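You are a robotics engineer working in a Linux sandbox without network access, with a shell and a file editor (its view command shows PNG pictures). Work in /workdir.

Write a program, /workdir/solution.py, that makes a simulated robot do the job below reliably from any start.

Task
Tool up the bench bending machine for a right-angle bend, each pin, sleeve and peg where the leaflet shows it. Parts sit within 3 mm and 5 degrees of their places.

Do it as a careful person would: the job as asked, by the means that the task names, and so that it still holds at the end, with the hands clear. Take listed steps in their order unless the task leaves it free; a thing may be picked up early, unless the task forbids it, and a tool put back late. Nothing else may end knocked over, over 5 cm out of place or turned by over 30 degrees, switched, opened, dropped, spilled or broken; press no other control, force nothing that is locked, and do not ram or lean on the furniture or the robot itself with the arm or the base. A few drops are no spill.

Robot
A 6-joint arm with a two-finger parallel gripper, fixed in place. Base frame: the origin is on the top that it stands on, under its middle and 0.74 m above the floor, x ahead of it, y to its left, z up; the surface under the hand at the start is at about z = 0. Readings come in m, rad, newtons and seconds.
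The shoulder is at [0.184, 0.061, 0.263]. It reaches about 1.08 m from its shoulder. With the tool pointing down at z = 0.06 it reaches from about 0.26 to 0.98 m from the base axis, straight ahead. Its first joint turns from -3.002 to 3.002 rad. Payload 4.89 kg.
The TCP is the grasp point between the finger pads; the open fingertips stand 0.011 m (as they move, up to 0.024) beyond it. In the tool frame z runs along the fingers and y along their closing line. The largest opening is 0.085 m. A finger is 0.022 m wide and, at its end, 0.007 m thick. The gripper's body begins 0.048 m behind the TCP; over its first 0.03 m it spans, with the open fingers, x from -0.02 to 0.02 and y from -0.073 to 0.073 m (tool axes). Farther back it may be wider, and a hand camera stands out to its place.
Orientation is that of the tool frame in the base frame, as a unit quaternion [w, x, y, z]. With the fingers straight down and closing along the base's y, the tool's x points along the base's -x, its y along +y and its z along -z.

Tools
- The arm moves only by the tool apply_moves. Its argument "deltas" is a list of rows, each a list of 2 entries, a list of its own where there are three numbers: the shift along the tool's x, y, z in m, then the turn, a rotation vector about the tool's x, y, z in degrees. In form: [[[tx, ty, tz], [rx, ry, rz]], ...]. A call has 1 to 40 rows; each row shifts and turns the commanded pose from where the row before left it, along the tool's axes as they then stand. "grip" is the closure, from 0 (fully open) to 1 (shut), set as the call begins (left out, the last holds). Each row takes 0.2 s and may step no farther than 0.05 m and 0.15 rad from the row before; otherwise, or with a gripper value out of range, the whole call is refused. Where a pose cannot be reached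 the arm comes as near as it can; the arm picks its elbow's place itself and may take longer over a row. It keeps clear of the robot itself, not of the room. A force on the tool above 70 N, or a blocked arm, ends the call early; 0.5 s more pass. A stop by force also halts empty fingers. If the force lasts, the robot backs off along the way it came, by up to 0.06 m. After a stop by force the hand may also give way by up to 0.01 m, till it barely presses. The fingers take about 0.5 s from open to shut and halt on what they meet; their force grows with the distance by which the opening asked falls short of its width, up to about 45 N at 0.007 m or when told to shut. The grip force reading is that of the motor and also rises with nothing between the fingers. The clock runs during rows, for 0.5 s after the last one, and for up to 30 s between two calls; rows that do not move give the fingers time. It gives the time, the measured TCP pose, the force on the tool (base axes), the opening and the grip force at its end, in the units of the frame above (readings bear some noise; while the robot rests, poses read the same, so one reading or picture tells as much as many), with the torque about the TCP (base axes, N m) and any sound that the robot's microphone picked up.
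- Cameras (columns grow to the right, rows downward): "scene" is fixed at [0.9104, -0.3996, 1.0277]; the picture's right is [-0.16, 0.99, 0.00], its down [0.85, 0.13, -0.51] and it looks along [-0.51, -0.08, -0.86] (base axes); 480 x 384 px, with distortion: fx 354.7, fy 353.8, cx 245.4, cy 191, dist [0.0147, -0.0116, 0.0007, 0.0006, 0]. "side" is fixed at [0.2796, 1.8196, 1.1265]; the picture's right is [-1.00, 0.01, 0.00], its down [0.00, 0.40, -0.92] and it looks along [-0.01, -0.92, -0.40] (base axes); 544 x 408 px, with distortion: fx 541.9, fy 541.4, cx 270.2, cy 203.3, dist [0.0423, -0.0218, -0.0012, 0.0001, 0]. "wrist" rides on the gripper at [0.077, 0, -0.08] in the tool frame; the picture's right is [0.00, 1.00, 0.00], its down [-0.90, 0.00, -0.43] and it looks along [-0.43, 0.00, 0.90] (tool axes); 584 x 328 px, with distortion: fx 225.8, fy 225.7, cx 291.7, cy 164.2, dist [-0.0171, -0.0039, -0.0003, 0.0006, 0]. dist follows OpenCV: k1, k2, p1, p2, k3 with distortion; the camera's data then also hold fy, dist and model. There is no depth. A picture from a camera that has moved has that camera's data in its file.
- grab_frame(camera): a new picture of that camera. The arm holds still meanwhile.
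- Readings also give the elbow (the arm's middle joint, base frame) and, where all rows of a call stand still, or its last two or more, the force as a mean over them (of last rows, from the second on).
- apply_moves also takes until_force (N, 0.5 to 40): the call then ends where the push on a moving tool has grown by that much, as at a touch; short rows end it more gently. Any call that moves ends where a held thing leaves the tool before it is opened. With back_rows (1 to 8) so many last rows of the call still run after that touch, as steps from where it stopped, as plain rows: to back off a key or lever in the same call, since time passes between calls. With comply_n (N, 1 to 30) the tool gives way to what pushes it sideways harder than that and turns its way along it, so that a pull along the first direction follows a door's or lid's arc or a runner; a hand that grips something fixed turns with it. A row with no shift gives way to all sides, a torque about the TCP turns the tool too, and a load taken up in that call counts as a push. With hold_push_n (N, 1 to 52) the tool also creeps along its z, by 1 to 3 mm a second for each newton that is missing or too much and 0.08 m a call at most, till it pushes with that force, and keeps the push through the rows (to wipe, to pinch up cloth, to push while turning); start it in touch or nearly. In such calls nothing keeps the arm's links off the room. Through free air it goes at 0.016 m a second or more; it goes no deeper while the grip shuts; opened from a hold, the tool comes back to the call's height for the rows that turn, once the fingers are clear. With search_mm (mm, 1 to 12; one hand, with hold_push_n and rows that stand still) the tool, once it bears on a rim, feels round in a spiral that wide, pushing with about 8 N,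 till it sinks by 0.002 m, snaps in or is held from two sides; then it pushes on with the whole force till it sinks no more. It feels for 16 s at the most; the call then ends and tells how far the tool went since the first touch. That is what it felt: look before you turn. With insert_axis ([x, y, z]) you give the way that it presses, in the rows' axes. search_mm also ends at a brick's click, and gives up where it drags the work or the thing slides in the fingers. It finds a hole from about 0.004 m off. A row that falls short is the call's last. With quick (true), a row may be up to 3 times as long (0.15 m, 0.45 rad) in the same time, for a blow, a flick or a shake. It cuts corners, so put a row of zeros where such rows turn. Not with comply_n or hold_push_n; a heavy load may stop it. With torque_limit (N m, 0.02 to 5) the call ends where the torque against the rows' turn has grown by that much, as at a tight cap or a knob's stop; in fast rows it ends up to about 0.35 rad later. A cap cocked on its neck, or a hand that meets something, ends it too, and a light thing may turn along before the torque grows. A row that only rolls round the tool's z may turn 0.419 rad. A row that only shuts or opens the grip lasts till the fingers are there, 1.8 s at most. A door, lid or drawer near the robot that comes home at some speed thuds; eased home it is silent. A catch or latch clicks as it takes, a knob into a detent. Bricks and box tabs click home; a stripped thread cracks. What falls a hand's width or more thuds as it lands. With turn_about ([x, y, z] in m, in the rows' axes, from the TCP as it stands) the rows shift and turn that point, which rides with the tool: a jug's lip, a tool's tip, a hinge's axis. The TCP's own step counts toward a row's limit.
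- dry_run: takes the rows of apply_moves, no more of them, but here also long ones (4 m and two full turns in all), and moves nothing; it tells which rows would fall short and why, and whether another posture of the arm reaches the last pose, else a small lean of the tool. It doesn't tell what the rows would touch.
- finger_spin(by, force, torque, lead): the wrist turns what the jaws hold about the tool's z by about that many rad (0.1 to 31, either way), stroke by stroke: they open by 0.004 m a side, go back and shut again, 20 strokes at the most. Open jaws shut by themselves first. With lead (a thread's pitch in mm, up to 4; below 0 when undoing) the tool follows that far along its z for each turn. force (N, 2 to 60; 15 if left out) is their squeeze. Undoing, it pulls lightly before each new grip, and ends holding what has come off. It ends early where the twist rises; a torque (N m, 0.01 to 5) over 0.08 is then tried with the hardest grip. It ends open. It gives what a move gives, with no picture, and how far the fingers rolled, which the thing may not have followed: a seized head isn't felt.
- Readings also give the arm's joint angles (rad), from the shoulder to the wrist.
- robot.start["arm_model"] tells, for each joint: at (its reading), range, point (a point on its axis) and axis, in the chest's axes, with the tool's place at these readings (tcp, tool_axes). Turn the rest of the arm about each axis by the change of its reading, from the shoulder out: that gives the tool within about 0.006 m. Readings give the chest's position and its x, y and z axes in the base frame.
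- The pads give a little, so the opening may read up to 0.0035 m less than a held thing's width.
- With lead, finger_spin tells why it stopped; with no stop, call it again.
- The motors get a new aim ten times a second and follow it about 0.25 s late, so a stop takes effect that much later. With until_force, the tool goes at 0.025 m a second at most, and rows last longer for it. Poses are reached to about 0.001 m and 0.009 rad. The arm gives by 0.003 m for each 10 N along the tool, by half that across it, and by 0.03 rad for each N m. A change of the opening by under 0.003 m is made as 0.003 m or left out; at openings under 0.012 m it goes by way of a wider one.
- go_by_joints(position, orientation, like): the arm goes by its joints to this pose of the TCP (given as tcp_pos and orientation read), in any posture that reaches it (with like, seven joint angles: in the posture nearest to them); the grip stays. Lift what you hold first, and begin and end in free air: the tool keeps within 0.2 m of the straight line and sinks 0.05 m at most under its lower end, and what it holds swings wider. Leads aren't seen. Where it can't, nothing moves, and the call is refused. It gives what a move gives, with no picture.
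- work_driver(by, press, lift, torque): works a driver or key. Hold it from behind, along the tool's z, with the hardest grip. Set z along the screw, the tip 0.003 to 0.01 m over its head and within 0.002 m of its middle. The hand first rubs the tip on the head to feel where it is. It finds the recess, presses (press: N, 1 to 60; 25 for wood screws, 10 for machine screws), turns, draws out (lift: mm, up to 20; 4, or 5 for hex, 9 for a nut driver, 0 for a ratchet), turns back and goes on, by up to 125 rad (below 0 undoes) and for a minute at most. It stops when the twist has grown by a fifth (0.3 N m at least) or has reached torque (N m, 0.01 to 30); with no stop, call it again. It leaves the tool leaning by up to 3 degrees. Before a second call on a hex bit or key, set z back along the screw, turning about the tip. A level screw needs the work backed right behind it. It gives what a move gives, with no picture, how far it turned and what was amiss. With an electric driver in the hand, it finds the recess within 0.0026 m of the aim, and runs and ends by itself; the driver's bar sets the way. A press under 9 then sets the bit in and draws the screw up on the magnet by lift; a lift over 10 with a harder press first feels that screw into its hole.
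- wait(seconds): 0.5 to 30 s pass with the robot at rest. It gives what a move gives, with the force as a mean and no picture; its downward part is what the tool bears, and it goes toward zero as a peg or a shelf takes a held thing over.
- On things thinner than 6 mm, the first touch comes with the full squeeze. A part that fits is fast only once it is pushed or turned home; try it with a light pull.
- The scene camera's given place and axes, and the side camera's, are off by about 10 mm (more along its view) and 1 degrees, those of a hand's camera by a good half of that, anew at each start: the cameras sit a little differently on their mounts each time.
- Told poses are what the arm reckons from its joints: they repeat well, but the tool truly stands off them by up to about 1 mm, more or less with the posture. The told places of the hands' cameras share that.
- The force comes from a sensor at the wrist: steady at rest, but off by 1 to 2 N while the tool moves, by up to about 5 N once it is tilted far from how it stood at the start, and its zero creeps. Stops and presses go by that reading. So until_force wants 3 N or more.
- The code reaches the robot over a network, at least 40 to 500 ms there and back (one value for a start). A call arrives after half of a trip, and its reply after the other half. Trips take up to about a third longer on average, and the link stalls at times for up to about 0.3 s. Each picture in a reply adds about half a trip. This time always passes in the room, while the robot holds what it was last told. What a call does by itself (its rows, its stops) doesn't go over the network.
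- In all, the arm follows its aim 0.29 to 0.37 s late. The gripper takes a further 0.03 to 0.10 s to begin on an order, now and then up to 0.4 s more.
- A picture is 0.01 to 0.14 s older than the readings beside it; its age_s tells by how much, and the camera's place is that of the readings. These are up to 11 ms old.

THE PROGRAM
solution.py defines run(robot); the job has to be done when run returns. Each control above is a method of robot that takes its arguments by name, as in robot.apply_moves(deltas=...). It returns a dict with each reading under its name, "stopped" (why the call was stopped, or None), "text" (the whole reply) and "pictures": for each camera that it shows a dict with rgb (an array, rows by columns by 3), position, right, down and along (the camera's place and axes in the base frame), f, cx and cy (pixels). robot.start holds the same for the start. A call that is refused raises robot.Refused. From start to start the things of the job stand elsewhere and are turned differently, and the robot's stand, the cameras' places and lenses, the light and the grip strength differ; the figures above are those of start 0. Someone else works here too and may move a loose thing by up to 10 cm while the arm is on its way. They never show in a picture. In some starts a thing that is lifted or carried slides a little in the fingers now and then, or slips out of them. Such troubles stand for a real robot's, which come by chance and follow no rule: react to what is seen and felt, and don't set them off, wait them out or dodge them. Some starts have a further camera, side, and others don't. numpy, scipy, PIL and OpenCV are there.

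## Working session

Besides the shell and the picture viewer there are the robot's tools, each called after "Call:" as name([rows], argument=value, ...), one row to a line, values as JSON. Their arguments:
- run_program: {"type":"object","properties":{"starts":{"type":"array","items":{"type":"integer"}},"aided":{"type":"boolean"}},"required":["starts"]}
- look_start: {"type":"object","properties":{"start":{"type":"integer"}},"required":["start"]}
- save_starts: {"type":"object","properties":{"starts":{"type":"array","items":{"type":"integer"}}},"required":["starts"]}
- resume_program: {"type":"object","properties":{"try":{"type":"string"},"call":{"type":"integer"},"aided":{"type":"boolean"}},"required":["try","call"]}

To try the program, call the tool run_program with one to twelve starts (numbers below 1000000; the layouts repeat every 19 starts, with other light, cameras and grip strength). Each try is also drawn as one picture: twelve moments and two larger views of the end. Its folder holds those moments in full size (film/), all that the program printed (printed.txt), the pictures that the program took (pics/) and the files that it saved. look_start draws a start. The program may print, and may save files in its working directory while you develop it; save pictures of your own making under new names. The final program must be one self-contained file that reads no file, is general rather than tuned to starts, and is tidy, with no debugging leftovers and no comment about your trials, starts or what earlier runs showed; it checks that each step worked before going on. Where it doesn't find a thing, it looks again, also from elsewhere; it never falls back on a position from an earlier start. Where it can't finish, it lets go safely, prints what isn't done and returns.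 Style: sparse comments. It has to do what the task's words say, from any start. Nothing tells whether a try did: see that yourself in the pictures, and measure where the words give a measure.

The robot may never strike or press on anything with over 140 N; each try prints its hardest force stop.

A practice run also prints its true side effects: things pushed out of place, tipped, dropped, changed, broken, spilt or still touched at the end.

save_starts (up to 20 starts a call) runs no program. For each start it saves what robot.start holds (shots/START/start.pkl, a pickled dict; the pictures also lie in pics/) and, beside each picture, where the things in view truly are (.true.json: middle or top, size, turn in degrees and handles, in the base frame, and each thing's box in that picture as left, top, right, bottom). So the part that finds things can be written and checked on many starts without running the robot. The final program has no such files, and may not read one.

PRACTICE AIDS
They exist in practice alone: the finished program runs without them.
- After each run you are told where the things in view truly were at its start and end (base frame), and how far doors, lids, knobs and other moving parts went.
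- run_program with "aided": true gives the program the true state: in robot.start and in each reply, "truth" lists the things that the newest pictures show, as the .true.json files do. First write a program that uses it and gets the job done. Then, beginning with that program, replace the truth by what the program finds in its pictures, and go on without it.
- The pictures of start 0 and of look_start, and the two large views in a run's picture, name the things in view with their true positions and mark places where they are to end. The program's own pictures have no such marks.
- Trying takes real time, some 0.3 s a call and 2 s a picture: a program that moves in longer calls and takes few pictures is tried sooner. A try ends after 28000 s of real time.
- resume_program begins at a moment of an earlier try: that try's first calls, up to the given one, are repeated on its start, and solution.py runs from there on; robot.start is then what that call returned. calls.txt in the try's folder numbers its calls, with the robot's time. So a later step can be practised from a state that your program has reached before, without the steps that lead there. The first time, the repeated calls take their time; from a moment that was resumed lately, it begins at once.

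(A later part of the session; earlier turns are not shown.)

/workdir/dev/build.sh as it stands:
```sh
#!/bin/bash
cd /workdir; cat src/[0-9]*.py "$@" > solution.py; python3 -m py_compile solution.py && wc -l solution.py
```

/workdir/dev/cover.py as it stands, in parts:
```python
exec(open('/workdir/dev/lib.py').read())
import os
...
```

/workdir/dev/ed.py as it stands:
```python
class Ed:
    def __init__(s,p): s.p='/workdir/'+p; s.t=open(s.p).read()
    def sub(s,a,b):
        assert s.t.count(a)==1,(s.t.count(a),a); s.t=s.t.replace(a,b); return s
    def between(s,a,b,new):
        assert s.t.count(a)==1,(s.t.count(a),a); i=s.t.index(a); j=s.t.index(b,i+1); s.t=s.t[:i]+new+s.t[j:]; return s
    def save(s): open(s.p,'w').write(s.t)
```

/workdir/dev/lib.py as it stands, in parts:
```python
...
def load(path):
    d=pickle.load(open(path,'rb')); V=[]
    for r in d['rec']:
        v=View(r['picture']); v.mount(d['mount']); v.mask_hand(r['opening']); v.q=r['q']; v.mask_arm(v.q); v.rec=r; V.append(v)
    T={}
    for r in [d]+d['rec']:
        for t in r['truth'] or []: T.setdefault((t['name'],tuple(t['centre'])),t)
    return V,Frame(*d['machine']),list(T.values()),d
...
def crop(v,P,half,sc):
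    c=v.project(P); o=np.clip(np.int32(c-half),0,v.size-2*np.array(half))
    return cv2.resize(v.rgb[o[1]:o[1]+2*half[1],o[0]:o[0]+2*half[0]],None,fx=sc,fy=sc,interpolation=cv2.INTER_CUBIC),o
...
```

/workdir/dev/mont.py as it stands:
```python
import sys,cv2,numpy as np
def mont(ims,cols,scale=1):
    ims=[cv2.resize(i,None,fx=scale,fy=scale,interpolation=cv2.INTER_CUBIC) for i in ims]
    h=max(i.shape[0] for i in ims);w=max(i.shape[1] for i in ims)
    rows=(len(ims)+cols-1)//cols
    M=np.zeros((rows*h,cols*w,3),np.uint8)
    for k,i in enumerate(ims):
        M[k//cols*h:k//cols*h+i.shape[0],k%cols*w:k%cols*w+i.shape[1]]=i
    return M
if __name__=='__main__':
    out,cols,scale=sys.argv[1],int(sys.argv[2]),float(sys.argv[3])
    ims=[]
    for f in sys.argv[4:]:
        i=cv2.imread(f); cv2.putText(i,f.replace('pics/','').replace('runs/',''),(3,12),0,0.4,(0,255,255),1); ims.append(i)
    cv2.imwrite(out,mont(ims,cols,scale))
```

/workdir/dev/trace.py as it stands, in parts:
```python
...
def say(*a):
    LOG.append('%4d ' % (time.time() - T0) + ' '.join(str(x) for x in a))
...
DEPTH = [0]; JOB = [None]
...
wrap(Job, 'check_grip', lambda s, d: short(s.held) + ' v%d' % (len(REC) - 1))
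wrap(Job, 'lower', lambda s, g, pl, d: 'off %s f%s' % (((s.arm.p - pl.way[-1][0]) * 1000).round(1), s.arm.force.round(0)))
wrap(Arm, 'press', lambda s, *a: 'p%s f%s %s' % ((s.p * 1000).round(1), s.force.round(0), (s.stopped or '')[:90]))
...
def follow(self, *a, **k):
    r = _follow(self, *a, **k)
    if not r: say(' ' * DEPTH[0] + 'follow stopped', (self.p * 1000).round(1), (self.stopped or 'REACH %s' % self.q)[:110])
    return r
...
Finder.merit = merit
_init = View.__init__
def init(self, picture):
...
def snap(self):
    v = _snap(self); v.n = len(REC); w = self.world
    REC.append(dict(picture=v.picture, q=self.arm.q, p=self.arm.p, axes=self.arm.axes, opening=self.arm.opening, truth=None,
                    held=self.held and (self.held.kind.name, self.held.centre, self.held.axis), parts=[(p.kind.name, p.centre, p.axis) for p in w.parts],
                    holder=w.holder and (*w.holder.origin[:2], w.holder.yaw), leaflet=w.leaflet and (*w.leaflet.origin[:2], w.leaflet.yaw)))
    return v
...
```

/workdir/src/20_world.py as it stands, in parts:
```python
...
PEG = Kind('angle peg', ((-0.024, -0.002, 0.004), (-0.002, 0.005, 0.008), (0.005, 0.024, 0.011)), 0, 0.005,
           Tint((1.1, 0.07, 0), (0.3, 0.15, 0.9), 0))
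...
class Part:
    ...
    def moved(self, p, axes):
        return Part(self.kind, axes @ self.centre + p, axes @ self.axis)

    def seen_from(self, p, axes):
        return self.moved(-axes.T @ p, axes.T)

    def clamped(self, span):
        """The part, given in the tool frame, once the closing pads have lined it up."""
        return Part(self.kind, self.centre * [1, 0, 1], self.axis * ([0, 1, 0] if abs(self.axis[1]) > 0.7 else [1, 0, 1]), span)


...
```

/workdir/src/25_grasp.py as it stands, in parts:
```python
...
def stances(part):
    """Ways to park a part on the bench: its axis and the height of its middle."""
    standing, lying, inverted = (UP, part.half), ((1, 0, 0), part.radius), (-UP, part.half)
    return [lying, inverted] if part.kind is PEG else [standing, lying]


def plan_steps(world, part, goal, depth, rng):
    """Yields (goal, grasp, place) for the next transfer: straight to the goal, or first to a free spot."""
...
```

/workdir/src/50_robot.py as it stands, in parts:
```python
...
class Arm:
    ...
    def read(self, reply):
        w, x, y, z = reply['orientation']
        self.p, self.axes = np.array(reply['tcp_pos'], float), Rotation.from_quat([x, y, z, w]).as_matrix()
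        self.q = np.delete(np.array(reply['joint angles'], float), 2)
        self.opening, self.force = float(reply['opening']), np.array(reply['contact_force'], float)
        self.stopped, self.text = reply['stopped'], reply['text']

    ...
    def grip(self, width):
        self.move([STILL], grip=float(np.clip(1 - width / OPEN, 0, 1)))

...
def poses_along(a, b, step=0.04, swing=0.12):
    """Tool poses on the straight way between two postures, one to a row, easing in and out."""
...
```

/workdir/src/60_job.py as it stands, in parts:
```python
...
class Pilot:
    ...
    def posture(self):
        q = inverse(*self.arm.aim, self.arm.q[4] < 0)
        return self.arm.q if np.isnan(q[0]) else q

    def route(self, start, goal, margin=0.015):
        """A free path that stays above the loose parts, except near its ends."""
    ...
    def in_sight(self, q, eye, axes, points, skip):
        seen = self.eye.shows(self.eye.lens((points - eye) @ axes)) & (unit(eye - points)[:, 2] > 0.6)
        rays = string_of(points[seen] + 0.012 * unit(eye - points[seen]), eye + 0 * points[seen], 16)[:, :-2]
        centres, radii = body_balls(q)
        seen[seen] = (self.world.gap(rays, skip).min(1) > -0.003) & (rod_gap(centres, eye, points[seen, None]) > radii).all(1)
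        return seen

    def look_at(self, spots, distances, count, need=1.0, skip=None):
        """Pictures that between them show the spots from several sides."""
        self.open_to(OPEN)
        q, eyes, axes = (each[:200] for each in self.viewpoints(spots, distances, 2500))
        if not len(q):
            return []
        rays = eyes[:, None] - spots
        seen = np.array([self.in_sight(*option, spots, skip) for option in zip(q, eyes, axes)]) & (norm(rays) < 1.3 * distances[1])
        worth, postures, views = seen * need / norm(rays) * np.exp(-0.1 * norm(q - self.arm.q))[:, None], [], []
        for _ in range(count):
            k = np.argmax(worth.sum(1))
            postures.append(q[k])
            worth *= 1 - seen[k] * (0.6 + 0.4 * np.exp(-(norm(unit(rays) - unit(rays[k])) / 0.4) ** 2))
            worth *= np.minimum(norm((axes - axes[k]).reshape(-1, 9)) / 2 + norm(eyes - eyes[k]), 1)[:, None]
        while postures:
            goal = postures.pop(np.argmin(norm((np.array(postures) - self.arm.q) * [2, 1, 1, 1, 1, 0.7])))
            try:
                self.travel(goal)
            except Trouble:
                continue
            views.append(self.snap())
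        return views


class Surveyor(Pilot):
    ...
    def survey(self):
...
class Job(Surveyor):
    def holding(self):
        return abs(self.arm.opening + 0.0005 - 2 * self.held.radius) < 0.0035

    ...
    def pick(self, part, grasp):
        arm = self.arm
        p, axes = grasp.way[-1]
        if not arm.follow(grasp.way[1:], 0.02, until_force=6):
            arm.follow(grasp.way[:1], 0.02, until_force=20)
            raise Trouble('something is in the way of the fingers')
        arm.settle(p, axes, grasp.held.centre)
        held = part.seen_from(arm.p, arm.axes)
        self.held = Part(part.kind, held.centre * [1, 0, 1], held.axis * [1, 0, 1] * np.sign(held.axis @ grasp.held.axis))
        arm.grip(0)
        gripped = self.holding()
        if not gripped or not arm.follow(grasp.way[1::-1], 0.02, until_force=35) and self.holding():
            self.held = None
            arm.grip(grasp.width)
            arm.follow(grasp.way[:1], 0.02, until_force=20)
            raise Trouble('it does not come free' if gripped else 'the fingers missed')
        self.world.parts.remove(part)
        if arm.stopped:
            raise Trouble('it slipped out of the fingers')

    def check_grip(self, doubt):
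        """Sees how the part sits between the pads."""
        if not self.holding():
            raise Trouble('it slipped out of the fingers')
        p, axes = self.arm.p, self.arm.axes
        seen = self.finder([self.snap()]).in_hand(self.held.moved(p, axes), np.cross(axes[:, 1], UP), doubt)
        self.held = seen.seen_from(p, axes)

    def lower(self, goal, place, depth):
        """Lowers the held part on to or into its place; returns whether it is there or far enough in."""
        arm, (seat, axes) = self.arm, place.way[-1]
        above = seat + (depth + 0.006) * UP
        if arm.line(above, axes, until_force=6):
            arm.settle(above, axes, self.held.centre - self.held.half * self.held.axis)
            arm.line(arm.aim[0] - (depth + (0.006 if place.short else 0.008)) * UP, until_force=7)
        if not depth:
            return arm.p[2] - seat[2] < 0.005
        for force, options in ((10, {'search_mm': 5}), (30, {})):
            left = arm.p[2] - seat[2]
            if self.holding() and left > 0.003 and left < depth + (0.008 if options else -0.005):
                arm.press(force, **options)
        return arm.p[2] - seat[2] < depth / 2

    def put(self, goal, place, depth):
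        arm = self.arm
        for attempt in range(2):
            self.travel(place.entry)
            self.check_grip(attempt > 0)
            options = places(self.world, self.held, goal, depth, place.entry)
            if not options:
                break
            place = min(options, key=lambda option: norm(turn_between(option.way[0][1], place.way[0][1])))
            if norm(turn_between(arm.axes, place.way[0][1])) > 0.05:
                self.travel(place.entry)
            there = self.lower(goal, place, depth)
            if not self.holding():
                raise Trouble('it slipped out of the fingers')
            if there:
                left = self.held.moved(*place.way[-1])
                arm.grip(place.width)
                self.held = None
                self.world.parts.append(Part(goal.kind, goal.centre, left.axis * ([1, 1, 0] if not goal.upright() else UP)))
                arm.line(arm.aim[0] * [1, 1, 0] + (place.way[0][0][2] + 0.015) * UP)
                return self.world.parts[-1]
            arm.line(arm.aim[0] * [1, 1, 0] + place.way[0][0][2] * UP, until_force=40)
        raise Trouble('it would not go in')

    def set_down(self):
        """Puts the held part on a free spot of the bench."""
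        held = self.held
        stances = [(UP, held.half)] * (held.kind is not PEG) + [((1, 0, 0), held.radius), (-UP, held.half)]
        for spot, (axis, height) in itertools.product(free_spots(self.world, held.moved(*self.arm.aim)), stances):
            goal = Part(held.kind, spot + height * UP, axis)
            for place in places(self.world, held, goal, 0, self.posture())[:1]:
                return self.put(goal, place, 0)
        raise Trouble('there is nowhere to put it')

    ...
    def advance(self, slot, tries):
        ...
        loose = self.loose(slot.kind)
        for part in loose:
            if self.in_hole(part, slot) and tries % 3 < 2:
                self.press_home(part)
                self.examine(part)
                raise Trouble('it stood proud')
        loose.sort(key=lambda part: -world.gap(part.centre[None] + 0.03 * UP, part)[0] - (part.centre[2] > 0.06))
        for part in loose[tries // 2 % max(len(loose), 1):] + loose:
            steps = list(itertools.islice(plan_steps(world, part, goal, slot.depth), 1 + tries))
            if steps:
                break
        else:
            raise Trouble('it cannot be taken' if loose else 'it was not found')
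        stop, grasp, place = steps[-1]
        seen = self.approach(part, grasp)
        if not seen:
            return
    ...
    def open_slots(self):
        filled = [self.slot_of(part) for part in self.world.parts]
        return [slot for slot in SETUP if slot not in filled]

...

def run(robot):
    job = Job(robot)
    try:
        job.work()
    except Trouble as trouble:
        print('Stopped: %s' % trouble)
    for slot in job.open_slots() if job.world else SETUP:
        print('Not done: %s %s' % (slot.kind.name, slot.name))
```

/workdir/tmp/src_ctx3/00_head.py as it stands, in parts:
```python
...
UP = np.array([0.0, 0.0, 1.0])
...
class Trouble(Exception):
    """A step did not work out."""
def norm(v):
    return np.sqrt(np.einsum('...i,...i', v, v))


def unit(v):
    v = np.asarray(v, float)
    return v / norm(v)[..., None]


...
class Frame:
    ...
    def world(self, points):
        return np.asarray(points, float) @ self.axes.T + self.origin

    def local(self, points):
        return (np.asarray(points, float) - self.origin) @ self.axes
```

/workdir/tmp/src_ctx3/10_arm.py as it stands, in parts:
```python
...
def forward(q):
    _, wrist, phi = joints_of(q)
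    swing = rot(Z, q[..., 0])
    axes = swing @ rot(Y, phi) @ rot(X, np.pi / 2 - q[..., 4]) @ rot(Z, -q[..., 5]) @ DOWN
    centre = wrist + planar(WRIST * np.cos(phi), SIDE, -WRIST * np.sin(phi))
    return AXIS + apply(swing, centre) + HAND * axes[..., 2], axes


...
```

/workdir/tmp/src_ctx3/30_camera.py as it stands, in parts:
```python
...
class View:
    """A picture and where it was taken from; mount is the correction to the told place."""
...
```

```bash
cd /workdir && export OMP_NUM_THREADS=1 OPENBLAS_NUM_THREADS=1 && python3 - <<'E'
import sys; sys.path.insert(0,'dev')
from ed import Ed
e=Ed('src/60_job.py')
e.sub("abs(self.arm.opening + 0.0005 - 2 * self.held.radius) < 0.0035","abs(self.arm.opening + 0.0005 - self.held.span) < 0.0035")
e.between("        held = part.seen_from(arm.p, arm.axes)","        arm.grip(0)","""        self.held = part.seen_from(arm.p, arm.axes).clamped(grasp.held.span)
        self.held.axis *= np.sign(self.held.axis @ grasp.held.axis)
""")
e.sub("self.held = seen.seen_from(p, axes)","self.held.centre = seen.seen_from(p, axes).centre")
e.sub("def lower(self, goal, place, depth):","def lower(self, place, depth):").sub("self.lower(goal, place, depth)","self.lower(place, depth)")
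e.sub("return arm.p[2] - seat[2] < 0.005","return arm.p[2] - seat[2] < 0.03")
e.sub("        stances = [(UP, held.half)] * (held.kind is not PEG) + [((1, 0, 0), held.radius), (-UP, held.half)]\n","")
e.sub("held.moved(*self.arm.aim)), stances):","held.moved(*self.arm.aim)), stances(held)):")
e.sub("plan_steps(world, part, goal, slot.depth)","plan_steps(world, part, goal, slot.depth, self.rng)")
e.sub("(unit(eye - points)[:, 2] > 0.6)","(unit(eye - points)[:, 2] > 0.35)")
e.sub("""        worth, postures, views = seen""","""        seen = seen * np.clip((unit(rays)[..., 2] - 0.25) / 0.4, 0, 1) ** 2
        worth, postures, views = seen""")
e.save()
e=Ed('dev/trace.py')
e.sub("lambda s, g, pl, d:","lambda s, pl, d:")
e.sub("opening=self.arm.opening, truth=None,","opening=self.arm.opening, truth=TRUTH[0],")
e.sub('''def run(robot):
    try''','''TRUTH = [None]; LATEST = {}
def true_loose(kind):
    return [(np.array(t['centre']), t['tilt']) for r in REC[-6:] for t in r['truth'] or [] if t['name'].endswith(kind.name)]
_ex = Job.examine
def examine(self, part):
    r = _ex(self, part); T = true_loose(part.kind)
    if T:
        c, tilt = min(T[::-1], key=lambda t: norm(t[0] - (r or part).centre))
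        say(' ' * DEPTH[0] + 'TRUTH', 'found' if r else 'rejected', 'err %.1f' % (1000 * norm(c - (r or part).centre)), part.kind.name, 'local', (self.world.machine.local(c) * 1000).round(), 'tilt', tilt, 'v%d' % (len(REC) - 1))
    return r
Job.examine = examine
class Spy:
    def __init__(s, r): s.r = r
    def __getattr__(s, n): return getattr(s.r, n)
    def grab_frame(s, **k):
        reply = s.r.grab_frame(**k); TRUTH[0] = reply.get('truth'); return reply
def run(robot):
    robot = Spy(robot)
    try''')
e.sub('''_init = View.__init__''','''_print = print; SAID = []
def print(*a):
    say('PRINT', *a); t = ' '.join(map(str, a)).replace('; the commanded pose is now the measured one', '')
    if t not in SAID and 'test drop' not in t: SAID.append(t); _print(t)
_init = View.__init__''')
e.sub("REC.append(dict(picture=v.picture,","REC.append(dict(picture=dict(v.picture, rgb=cv2.imencode('.png', v.rgb)[1]),")
e.save()
Ed('dev/lib.py').sub("        v=View(r['picture']);","        if r['picture']['rgb'].ndim<3: r['picture']['rgb']=cv2.imdecode(r['picture']['rgb'],1)\n        v=View(r['picture']);").save()
E
cat > dev/drops.py <<'E'


# ==== development only: let parts fall on purpose, by opening the fingers, to practise the recovery
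_travel = Job.travel; DROPS = {}; DRNG = np.random.default_rng()
def travel(self, goal):
    key = len(self.open_slots()) if self.held else None
    if self.held and DROPS.get(key, 0) < 1 and forward(goal)[0][2] > 0.11:
        DROPS[key] = DROPS.get(key, 0) + 1
        path = self.route(self.posture(), goal)
        poses = [pose for a, b in zip(path, path[1:]) for pose in poses_along(a, b)]
        self.arm.follow(poses[:max(1, round(DRNG.uniform(0.35, 1) * len(poses)))])
        say('TEST DROP at', (self.world.machine.local(self.held.moved(*self.arm.aim).centre) * 1000).round())
        self.arm.grip(self.held.span + 0.004); self.arm.grip(0)
        raise Trouble('test drop')
    return _travel(self, goal)
Job.travel = travel
E
dev/build.sh dev/trace.py dev/drops.py
```

```text
1880 solution.py
```

Call:
run_program(starts=[57,58,59,60,61,62], aided=true)

```text
start 57: the program ran to its end; ended at 1536 s after 600 calls; force stops 0; side effects: bb roller was dropped, not set down; bb former was dropped, not set down; picture: runs/019_start57/film.png
truly, at the start (base frame, m): hardened pin middle [0.601, -0.397, 0.039], turned -174.0 degrees; large former middle [0.373, -0.248, 0.015], turned 109.0 degrees; hardened pin middle [0.569, -0.461, 0.039], turned -77.0 degrees; bright roller middle [0.223, -0.156, 0.015], turned -180.0 degrees; hardened pin middle [0.547, -0.718, 0.039], turned -24.0 degrees; angle peg middle [0.46, -0.579, 0.024], turned 99.0 degrees
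truly, at the end (base frame, m): 
The angle peg in the 90 degree hole: it stood proud
cpu 156 views 136 machine F[ 258.5 -403.8] 141.7

start 58: the program ran to its end; ended at 1080 s after 509 calls; force stops 0; side effects: none; picture: runs/019_start58/film.png
truly, at the start (base frame, m): hardened pin middle [0.414, -0.727, 0.039], turned 96.0 degrees; large former middle [-0.018, -0.334, 0.015], turned -59.0 degrees; hardened pin middle [0.322, -0.75, 0.039], turned 150.0 degrees; bright roller middle [0.316, -0.536, 0.015], turned 34.0 degrees; hardened pin middle [0.495, -0.844, 0.039], turned -157.0 degrees; stop sleeve middle [-0.155, -0.424, 0.019], turned 118.0 degrees; angle peg middle [0.25, -0.833, 0.024], turned 131.0 degrees; leaflet middle [-0.304, -0.528, 0.133], turned 127.0 degrees
truly, at the end (base frame, m): 
cpu 126 views 129 machine F[ 130.8 -618.6] 131.3

start 59: the program ran to its end; ended at 2096 s after 857 calls; force stops 0; side effects: none; picture: runs/019_start59/film.png
truly, at the start (base frame, m): hardened pin middle [0.737, -0.611, 0.039], turned 162.0 degrees; large former middle [-0.031, -0.365, 0.015], turned 155.0 degrees; hardened pin middle [0.576, -0.491, 0.039], turned 1.0 degrees; bright roller middle [0.406, -0.279, 0.015], turned -57.0 degrees; hardened pin middle [0.533, -0.712, 0.043], turned 147.0 degrees; stop sleeve middle [0.109, -0.424, 0.019], turned -55.0 degrees; angle peg middle [0.49, -0.684, 0.03], turned 147.0 degrees; leaflet middle [-0.168, -0.526, 0.133], turned 158.0 degrees
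truly, at the end (base frame, m): 
The large former on the centre pin: the fingers missed
The angle peg in the 90 degree hole: the fingers missed
The angle peg in the 90 degree hole: something is in the way of the fingers
The angle peg in the 90 degree hole: it stood proud
The angle peg in the 90 degree hole: it would not go in
Putting a part down: there is nowhere to put it
cpu 322 views 197 machine F[ 309.3 -514.1] 149.8

start 60: the program ran to its end; ended at 1067 s after 462 calls; force stops 0; side effects: none; picture: runs/019_start60/film.png
truly, at the start (base frame, m): hardened pin middle [0.541, -0.649, 0.039], turned -84.0 degrees; large former middle [0.284, -0.38, 0.015], turned 37.0 degrees; hardened pin middle [0.452, -0.516, 0.039], turned 7.0 degrees; bright roller middle [-0.021, -0.369, 0.015], turned -135.0 degrees; hardened pin middle [0.31, -0.726, 0.039], turned -103.0 degrees; stop sleeve middle [-0.078, -0.327, 0.019], turned -48.0 degrees; angle peg middle [0.391, -0.724, 0.03], turned 134.0 degrees
truly, at the end (base frame, m): hardened pin middle [0.176, -0.543, 0.081], turned -110.0 degrees; large former middle [0.175, -0.543, 0.087], turned -15.0 degrees; hardened pin middle [0.177, -0.462, 0.081], turned -160.0 degrees; bright roller middle [0.177, -0.462, 0.087], turned -103.0 degrees; hardened pin middle [0.314, -0.601, 0.081], turned -44.0 degrees; stop sleeve middle [0.313, -0.601, 0.091], turned 16.0 degrees; angle peg middle [0.095, -0.624, 0.074], turned 68.0 degrees; pin holder middle [0.43, -0.723, 0.014], turned 134.0 degrees; leaflet middle [-0.273, -0.404, 0.133], turned 140.0 degrees
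The large former on the centre pin: no way there
The angle peg in the 90 degree hole: the fingers missed
cpu 99 views 108 machine F[ 175.7 -543.9] 134.4

start 61: the program ran to its end; ended at 1633 s after 750 calls; force stops 0; side effects: none; picture: runs/019_start61/film.png
truly, at the start (base frame, m): hardened pin middle [0.522, -0.615, 0.039], turned 104.0 degrees; large former middle [0.009, -0.285, 0.015], turned -67.0 degrees; hardened pin middle [0.406, -0.697, 0.043], turned 131.0 degrees; bright roller middle [0.197, -0.271, 0.015], turned -96.0 degrees; hardened pin middle [0.503, -0.682, 0.039], turned -118.0 degrees; stop sleeve middle [0.001, -0.394, 0.019], turned -143.0 degrees; angle peg middle [0.306, -0.685, 0.024], turned -180.0 degrees; pin holder middle [0.402, -0.735, 0.014], turned 131.0 degrees
truly, at the end (base frame, m): hardened pin middle [0.191, -0.509, 0.081], turned 81.0 degrees; large former middle [0.191, -0.51, 0.087], turned 7.0 degrees; hardened pin middle [0.191, -0.427, 0.081], turned 140.0 degrees; bright roller middle [0.19, -0.428, 0.087], turned 110.0 degrees; hardened pin middle [0.329, -0.566, 0.081], turned 28.0 degrees; stop sleeve middle [0.329, -0.566, 0.091], turned 45.0 degrees; angle peg middle [0.017, -0.795, 0.009], turned -36.0 degrees; pin holder middle [0.409, -0.741, 0.014], turned 127.0 degrees
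The stop sleeve on the pin in the left rail: something is in the way of the fingers
The angle peg in the 90 degree hole: stopped on the way: stopped in row 6: the held thing left the tool
The angle peg in the 90 degree hole: stopped on the way: stopped in row 19: the held thing left the tool
The angle peg in the 90 degree hole: it was not found
Not done: angle peg in the 90 degree hole
cpu 177 views 247 machine F[ 191.6 -509.1] 135.0

start 62: the program ran to its end; ended at 1206 s after 548 calls; force stops 0; side effects: none; picture: runs/019_start62/film.png
truly, at the start (base frame, m): hardened pin middle [0.478, -0.712, 0.039], turned 42.0 degrees; large former middle [-0.132, -0.297, 0.015], turned -39.0 degrees; hardened pin middle [0.464, -0.596, 0.039], turned -103.0 degrees; bright roller middle [0.106, -0.234, 0.015], turned -132.0 degrees; hardened pin middle [0.471, -0.643, 0.039], turned 142.0 degrees; stop sleeve middle [-0.08, -0.371, 0.019], turned 89.0 degrees; angle peg middle [0.393, -0.53, 0.024], turned -25.0 degrees; leaflet middle [-0.256, -0.43, 0.133], turned 132.0 degrees
truly, at the end (base frame, m): 
The pin in the left rail: it slipped out of the fingers
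The pin in the left rail: the fingers missed
The bright roller on the front right pin: it slipped out of the fingers
The large former on the centre pin: it slipped out of the fingers
cpu 112 views 138 machine F[ 147.2 -527.9] 126.5
```

```bash
cd /workdir && cat > dev/end.py <<'E'
import pickle,sys,glob,numpy as np
SL=[('pin',0,0,81),('pin',58,-58,81),('pin',-138,-58,81),('sleeve',-138,-58,91),('roller',58,-58,87),('former',0,0,87),('peg',0,114,74)]
for f in sorted(glob.glob('/workdir/runs/%s/survey.pkl'%sys.argv[1])):
    d=pickle.load(open(f,'rb')); x,y,a=d['machine']; R=np.array([[np.cos(a),-np.sin(a),0],[np.sin(a),np.cos(a),0],[0,0,1]])
    T=[t for r in d['rec'][-3:] for t in r['truth'] or []]
    print(f.split('/')[-2],['%.1f/%d'%min([(np.linalg.norm((np.array(t['centre'])-[x,y,0])@R*1000-s[1:]),t['tilt']) for t in T if t['name'].endswith(s[0])] or [(999,0)]) for s in SL])
E
python3 dev/end.py '019*'; for s in 57 58 59 60 61 62; do echo == $s; grep "TRUTH\|PRINT" runs/019_start$s/log.txt | grep -v "test drop\|cpu" | sed 's/ \+/ /g; s/TRUTH //; s/PRINT The//; s/; the commanded.*//' | cut -c1-110; done
```

```text
019_start57 ['999.0/0', '999.0/0', '999.0/0', '999.0/0', '999.0/0', '999.0/0', '999.0/0']
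019_start58 ['999.0/0', '999.0/0', '999.0/0', '999.0/0', '999.0/0', '999.0/0', '999.0/0']
019_start59 ['999.0/0', '999.0/0', '999.0/0', '999.0/0', '999.0/0', '999.0/0', '999.0/0']
019_start60 ['1.0/1', '0.4/180', '0.9/0', '1.2/0', '0.4/0', '1.2/0', '0.7/1']
019_start61 ['0.6/0', '0.6/0', '1.2/1', '1.2/0', '1.9/0', '1.1/0', '235.0/76']
019_start62 ['999.0/0', '999.0/0', '999.0/0', '999.0/0', '999.0/0', '999.0/0', '999.0/0']
== 57
 226 found err 0.5 pin local [-42. -39. 82.] tilt 90 v22
 317 found err 0.4 pin local [-120. 237. 10.] tilt 90 v28
 446 found err 0.4 pin local [-26. 70. 82.] tilt 90 v39
 517 found err 0.6 pin local [-85. 12. 82.] tilt 90 v47
 718 found err 0.4 pin local [ 2. -346. 10.] tilt 90 v61
 866 found err 0.3 stop sleeve local [ 59. -161. 19.] tilt 0 v72
1027 found err 0.9 bright roller local [ 206. -287. 15.] tilt 180 v83
1163 found err 0.4 large former local [ -92. -191. 15.] tilt 180 v94
1414  angle peg in the 90 degree hole: it stood proud
== 58
 221 rejected err 202.7 pin local [-225. -57. 39.] tilt 0 v22
 265 found err 0.3 pin local [-89. 16. 111.] tilt 0 v30
 379 found err 0.7 pin local [-107. -20. 82.] tilt 90 v41
 490 found err 0.5 pin local [ 59. -58. 81.] tilt 180 v50
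 559 rejected err 191.7 pin local [ 59. -58. 81.] tilt 180 v58
 592 found err 0.4 pin local [-274. -47. 38.] tilt 90 v66
 656 found err 0.2 pin local [ 39. -255. 10.] tilt 90 v72
 783 found err 0.9 stop sleeve local [-112. -43. 91.] tilt 180 v83
== 59
 141 found err 0.7 pin local [-418. -132. 39.] tilt 0 v14
 158 found err 0.9 pin local [-293. 58. 43.] tilt 0 v17
 241 found err 0.5 pin local [-15. 3. 111.] tilt 0 v28
 374 found err 0.5 pin local [ 81. -77. 82.] tilt 90 v39
 550 found err 0.9 pin local [-202. -359. 10.] tilt 90 v53
 912  large former on the centre pin: the fingers missed
1173  angle peg in the 90 degree hole: the fingers missed
1203  angle peg in the 90 degree hole: something is in the way of the fingers
1324  angle peg in the 90 degree hole: something is in the way of the fingers
1431  angle peg in the 90 degree hole: it stood proud
1471  angle peg in the 90 degree hole: the fingers missed
1499  angle peg in the 90 degree hole: it stood proud
1524  angle peg in the 90 degree hole: it stood proud
1576  angle peg in the 90 degree hole: the fingers missed
1638  angle peg in the 90 degree hole: the fingers missed
1702  angle peg in the 90 degree hole: it would not go in
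1709 PRINT Putting a part down: there is nowhere to put it
1717 PRINT Putting a part down: there is nowhere to put it
1726 PRINT Putting a part down: there is nowhere to put it
== 60
 216 found err 1.0 pin local [-40. 9. 82.] tilt 90 v22
 400 found err 0.6 pin local [ -78. -253. 10.] tilt 90 v36
 509 found err 0.8 pin local [-232. -58. 39.] tilt 0 v47
 569 found err 0.3 pin local [-138. -58. 81.] tilt 0 v53
 642 found err 1.5 stop sleeve local [93. 51. 91.] tilt 0 v61
 761 found err 0.1 bright roller local [ 58. -58. 87.] tilt 0 v72
 831 found err 0.6 large former local [ -36. -151. 29.] tilt 90 v80
 844  large former on the centre pin: no way there
 999 found err 22.3 angle peg local [-103. -0. 83.] tilt 90 v91
1045 found err 1.1 angle peg local [-98. 7. 81.] tilt 76 v95
1045  angle peg in the 90 degree hole: the fingers missed
1104 found err 1.2 angle peg local [ -18. -243. 9.] tilt 76 v101
== 61
 101 found err 18.5 angle peg local [-205. 44. 24.] tilt 180 v14
 203 found err 0.2 pin local [-226. -68. 10.] tilt 90 v25
 329 found err 0.6 pin local [83. 1. 82.] tilt 90 v38
 412 found err 1.0 pin local [ -82. -237. 10.] tilt 90 v44
 530 found err 0.8 pin local [-227. -32. 10.] tilt 90 v55
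 607 found err 0.7 stop sleeve local [224. 3. 19.] tilt 0 v62
 607  stop sleeve on the pin in the left rail: something is in the way of the fingers
 687 found err 1.5 stop sleeve local [ 58. 122. 91.] tilt 91 v70
 811 found err 0.6 bright roller local [ 48. -112. 91.] tilt 90 v81
 942 found err 0.7 large former local [46. 17. 87.] tilt 0 v92
1055 found err 0.5 angle peg local [-51. 251. 11.] tilt 90 v103
1079  angle peg in the 90 degree hole: stopped on the way: stopped in row 6: the held thing left the tool
1121 found err 1.3 angle peg local [-123. 215. 11.] tilt 90 v111
1196 found err 0.8 angle peg local [-178. 238. 11.] tilt 90 v117
1225  angle peg in the 90 degree hole: stopped on the way: stopped in row 19: the held thing left the tool
1329  angle peg in the 90 degree hole: it was not found
1423 rejected err 24.0 angle peg local [-79. 326. 9.] tilt 76 v157
1423  angle peg in the 90 degree hole: it was not found
1525 rejected err 37.8 angle peg local [-79. 326. 9.] tilt 76 v178
1539  angle peg in the 90 degree hole: it was not found
1570 rejected err 29.0 angle peg local [-79. 326. 9.] tilt 76 v188
1630  angle peg in the 90 degree hole: it was not found
1706  angle peg in the 90 degree hole: it was not found
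1746 rejected err 29.3 angle peg local [-79. 326. 9.] tilt 76 v226
1784 rejected err 35.2 angle peg local [-79. 326. 9.] tilt 76 v234
1867 PRINT Not done: angle peg in the 90 degree hole
== 62
 216 found err 0.6 pin local [-1. -1. 81.] tilt 0 v22
 285 found err 0.6 pin local [-134. -116. 111.] tilt 0 v30
 339 found err 0.5 pin local [ 58. -59. 81.] tilt 0 v36
 360  pin in the left rail: it slipped out of the fingers
 402 found err 0.8 pin local [-286. -193. 39.] tilt 0 v44
 455 found err 1.1 pin local [-230. -200. 10.] tilt 90 v52
 475  pin in the left rail: it slipped out of the fingers
 514 found err 0.4 pin local [-236. -228. 10.] tilt 90 v60
 544 rejected err 1.2 pin local [-236. -228. 10.] tilt 90 v64
 544  pin in the left rail: the fingers missed
 572 found err 0.5 pin local [-182. -180. 10.] tilt 90 v71
 686 found err 0.6 stop sleeve local [324. -40. 19.] tilt 180 v82
 762  bright roller on the front right pin: it slipped out of the fingers
 975  large former on the centre pin: it slipped out of the fingers
```

```bash
cd /workdir && awk '$1>1060 && $1<1740' runs/019_start59/log.txt | grep "examine ->\|look_at(.*0.17\|follow st\|press\|lower\|TEST\|pick" | sed 's/ \+/ /g; s/look_at.*-> //; s/stopped in row.*//' | cut -c1-130 | head -60; echo; sed -n 6,13p runs/019_start61/log.txt | cut -c1-200
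```

```text
1081 pick(le peg@[ 489.8 -684.4 30. ] ax[0. 0. 1.], cost 0.0 lean 0 ) -> None p[ 489.6 -684.1 125.3] o0.0220
1084 TEST DROP at [-168. 73. 156.]
1135 examine -> le peg@[ 296.2 -612.8 66. ] ax[0. 0. 1.] 
1156 pick(le peg@[ 297.9 -611.9 66. ] ax[0. 0. 1.], cost 0.2 lean 7 ) !! Trouble('the fingers missed')
1173 examine -> le peg@[ 299.2 -618.3 68.6] ax[0.01 0.15 0.99] 
1187 follow stopped [ 302.4 -614.1 103.9] 
1190 pick(le peg@[ 300. -617. 68.6] ax[0.01 0.15 0.99], cost 0.1 lean 0 ) !! Trouble('something is in the way of the fingers')
1203 examine -> le peg@[ 298. -614.5 69.1] ax[-0. -0.02 1. ] 
1227 pick(le peg@[ 297.1 -614.4 69.1] ax[-0. -0.02 1. ], cost 0.1 lean 0 ) -> None p[ 294. -610.9 173.4] o0.0241
1245 lower(cost 0.0 lean -1 , 0.022) -> True off [ 0.2 0. -1.8] f[-0. 0. -1.]
1267 press(48) -> None p[ 249.6 -615.2 117. ] f[-6. 7. 48.] 
1271 press_home(le peg@[ 251.9 -612.6 74. ] ax[0. 0. 1.]) -> -0.005327 p[ 250.9 -611.9 135.1] o0.0000
1289 [v122, v123, v124] p[ 233.9 -615.3 187. ] o0.0853
1290 examine -> le peg@[ 245.8 -605.6 66. ] ax[0. 0. 1.] 
1304 follow stopped [ 247.1 -603.5 101.7] 
1309 pick(le peg@[ 246.6 -603.9 66. ] ax[0. 0. 1.], cost 0.2 lean -7 ) !! Trouble('something is in the way of the fingers')
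1324 examine -> le peg@[ 244.8 -602.3 69.2] ax[-0.09 -0.07 0.99] 
1346 pick(le peg@[ 245.2 -602. 69.2] ax[-0.09 -0.07 0.99], cost 0.1 lean 0 ) -> None p[ 239.7 -599. 172.1] o0.0215
1363 lower(cost 0.0 lean 1 , 0.022) -> True off [ 0.1 -0.6 -1.5] f[-0. 0. -1.]
1377 press(48) -> None p[ 253.2 -616.7 117.1] f[ 2. 5. 49.] 
1381 press_home(le peg@[ 251.9 -612.6 74. ] ax[-0. -0. 1.]) -> -0.005227 p[ 252.5 -613.2 134.8] o0.0000
1401 [v131, v132, v133] p[ 238.5 -604.8 161.8] o0.0853
1402 examine -> le peg@[ 255. -614. 66.] ax[0. 0. 1.] 
1411 follow stopped [ 254.7 -614.9 118.3] 
1417 press(48) -> None p[ 255.5 -619.3 117.3] f[ 0. -1. 48.] 
1419 press_home(le peg@[ 255. -614. 66.] ax[0. 0. 1.]) -> 0.002973 p[ 254.8 -614.5 133.8] o0.0000
1431 examine -> le peg@[ 254.2 -616.9 68.1] ax[-0.02 0.2 0.98] 
1458 pick(le peg@[ 253.9 -616.8 68.1] ax[-0.01 0.2 0.98], cost 0.4 lean -22 ) !! Trouble('the fingers missed')
1471 examine -> le peg@[ 255.5 -614. 68.2] ax[-0.1 -0.07 0.99] 
1480 press(48) -> None p[ 257.6 -618.4 117.5] f[ 3. 5. 47.] 
1483 press_home(le peg@[ 255.5 -614. 68.2] ax[-0.1 -0.07 0.99]) -> 0.0009679 p[ 256.3 -614.3 134.8] o0.0000
1499 examine -> le peg@[ 252.9 -614.5 66.6] ax[ 0.12 -0.06 0.99] 
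1506 follow stopped [ 252.7 -615. 118.1] 
1510 press(48) -> None p[ 253.7 -619.1 117.2] f[ 1. 4. 49.] 
1512 press_home(le peg@[ 252.9 -614.5 66.6] ax[ 0.12 -0.06 0.99]) -> 0.002249 p[ 253.1 -614.3 134.3] o0.0000
1524 examine -> le peg@[ 255.8 -615.9 67.2] ax[-0.09 0.06 0.99] 
1562 pick(le peg@[ 255.3 -616.2 67.2] ax[-0.09 0.06 0.99], cost 1.1 lean 45 ) !! Trouble('the fingers missed')
1576 examine -> le peg@[ 257. -618.6 69. ] ax[-0.03 -0.05 1. ] 
1626 pick(le peg@[ 255.5 -619.9 69. ] ax[-0.03 -0.05 1. ], cost 1.1 lean -45 ) !! Trouble('the fingers missed')
1638 examine -> le peg@[ 259.5 -613.3 68.6] ax[-0.06 -0.08 0.99] 
1689 pick(le peg@[ 259.8 -612.4 68.6] ax[-0.06 -0.08 0.99], cost 1.1 lean 45 ) -> None p[ 251.9 -607. 173.8] o0.0220

  61 seek(large former, False, [ 0.192 -0.509  0.   ], 1) -> [0.5163, former@[   9.1 -284.7   15. ] ax[0. 0. 1.]] 
  75 seek(angle peg, False, [ 0.192 -0.509  0.   ], 1) -> [0.2573, le peg@[ 306.8 -684.1   24. ] ax[ 0.  0. -1.]] 
  75 examine(le peg@[ 306.8 -684.1   24. ] ax[ 0.  0. -1.])
  96  look_at(arr(3, 3), [0.17, 0.27], 3, le peg@[ 306.8 -684.1   24. ] ax[ 0.  0. -1.]) -> [v12, v13, v14] p[ 286.5 -687.5  126.6] o0.0853
 101  seek(angle peg, True, [ 0.307 -0.684  0.024], 0.05) -> [0.1896, le peg@[ 297.  -674.2   12. ] ax[ 0.63 -0.78 -0.06]] 
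 101 examine -> le peg@[ 297.  -674.2   12. ] ax[ 0.63 -0.78 -0.06] 
 101 TRUTH found err 18.5 angle peg local [-205.   44.   24.] tilt 180 v14
 106 seek(stop sleeve, False, [ 0.192 -0.509  0.   ], 1) -> [0.4942, sleeve@[   2.3 -394.1   19. ] ax[0. 0. 1.]] 
```

```bash
cd /workdir && export OMP_NUM_THREADS=1 OPENBLAS_NUM_THREADS=1 && cat > tmp/a.py <<'E'
exec(open('/workdir/dev/lib.py').read())
rows=[]; last=None
for s,ns,P in ((59,(122,123,124),(.247,-.605,.083)),(59,(194,195,196),(.252,-.613,.083)),(61,(12,13,14),(.306,-.685,.02)),(61,(155,156,157),(.017,-.795,.01)),(60,(89,90,91),None),(57,(133,134,135),(.188,-.494,.083))):
    if s!=last: V,M,T,d=load('runs/019_start%d/survey.pkl'%s); last=s
    P=np.array(P) if P else M.world([-.103,0,.083])
    rows.append(np.hstack([crop(V[n],P,(44,44),3)[0] for n in ns]))
save('tmp/a.png',np.vstack([np.hstack(rows[i:i+2]) for i in (0,2,4)]))
E
python3 tmp/a.py
```

```text
(no output)
```

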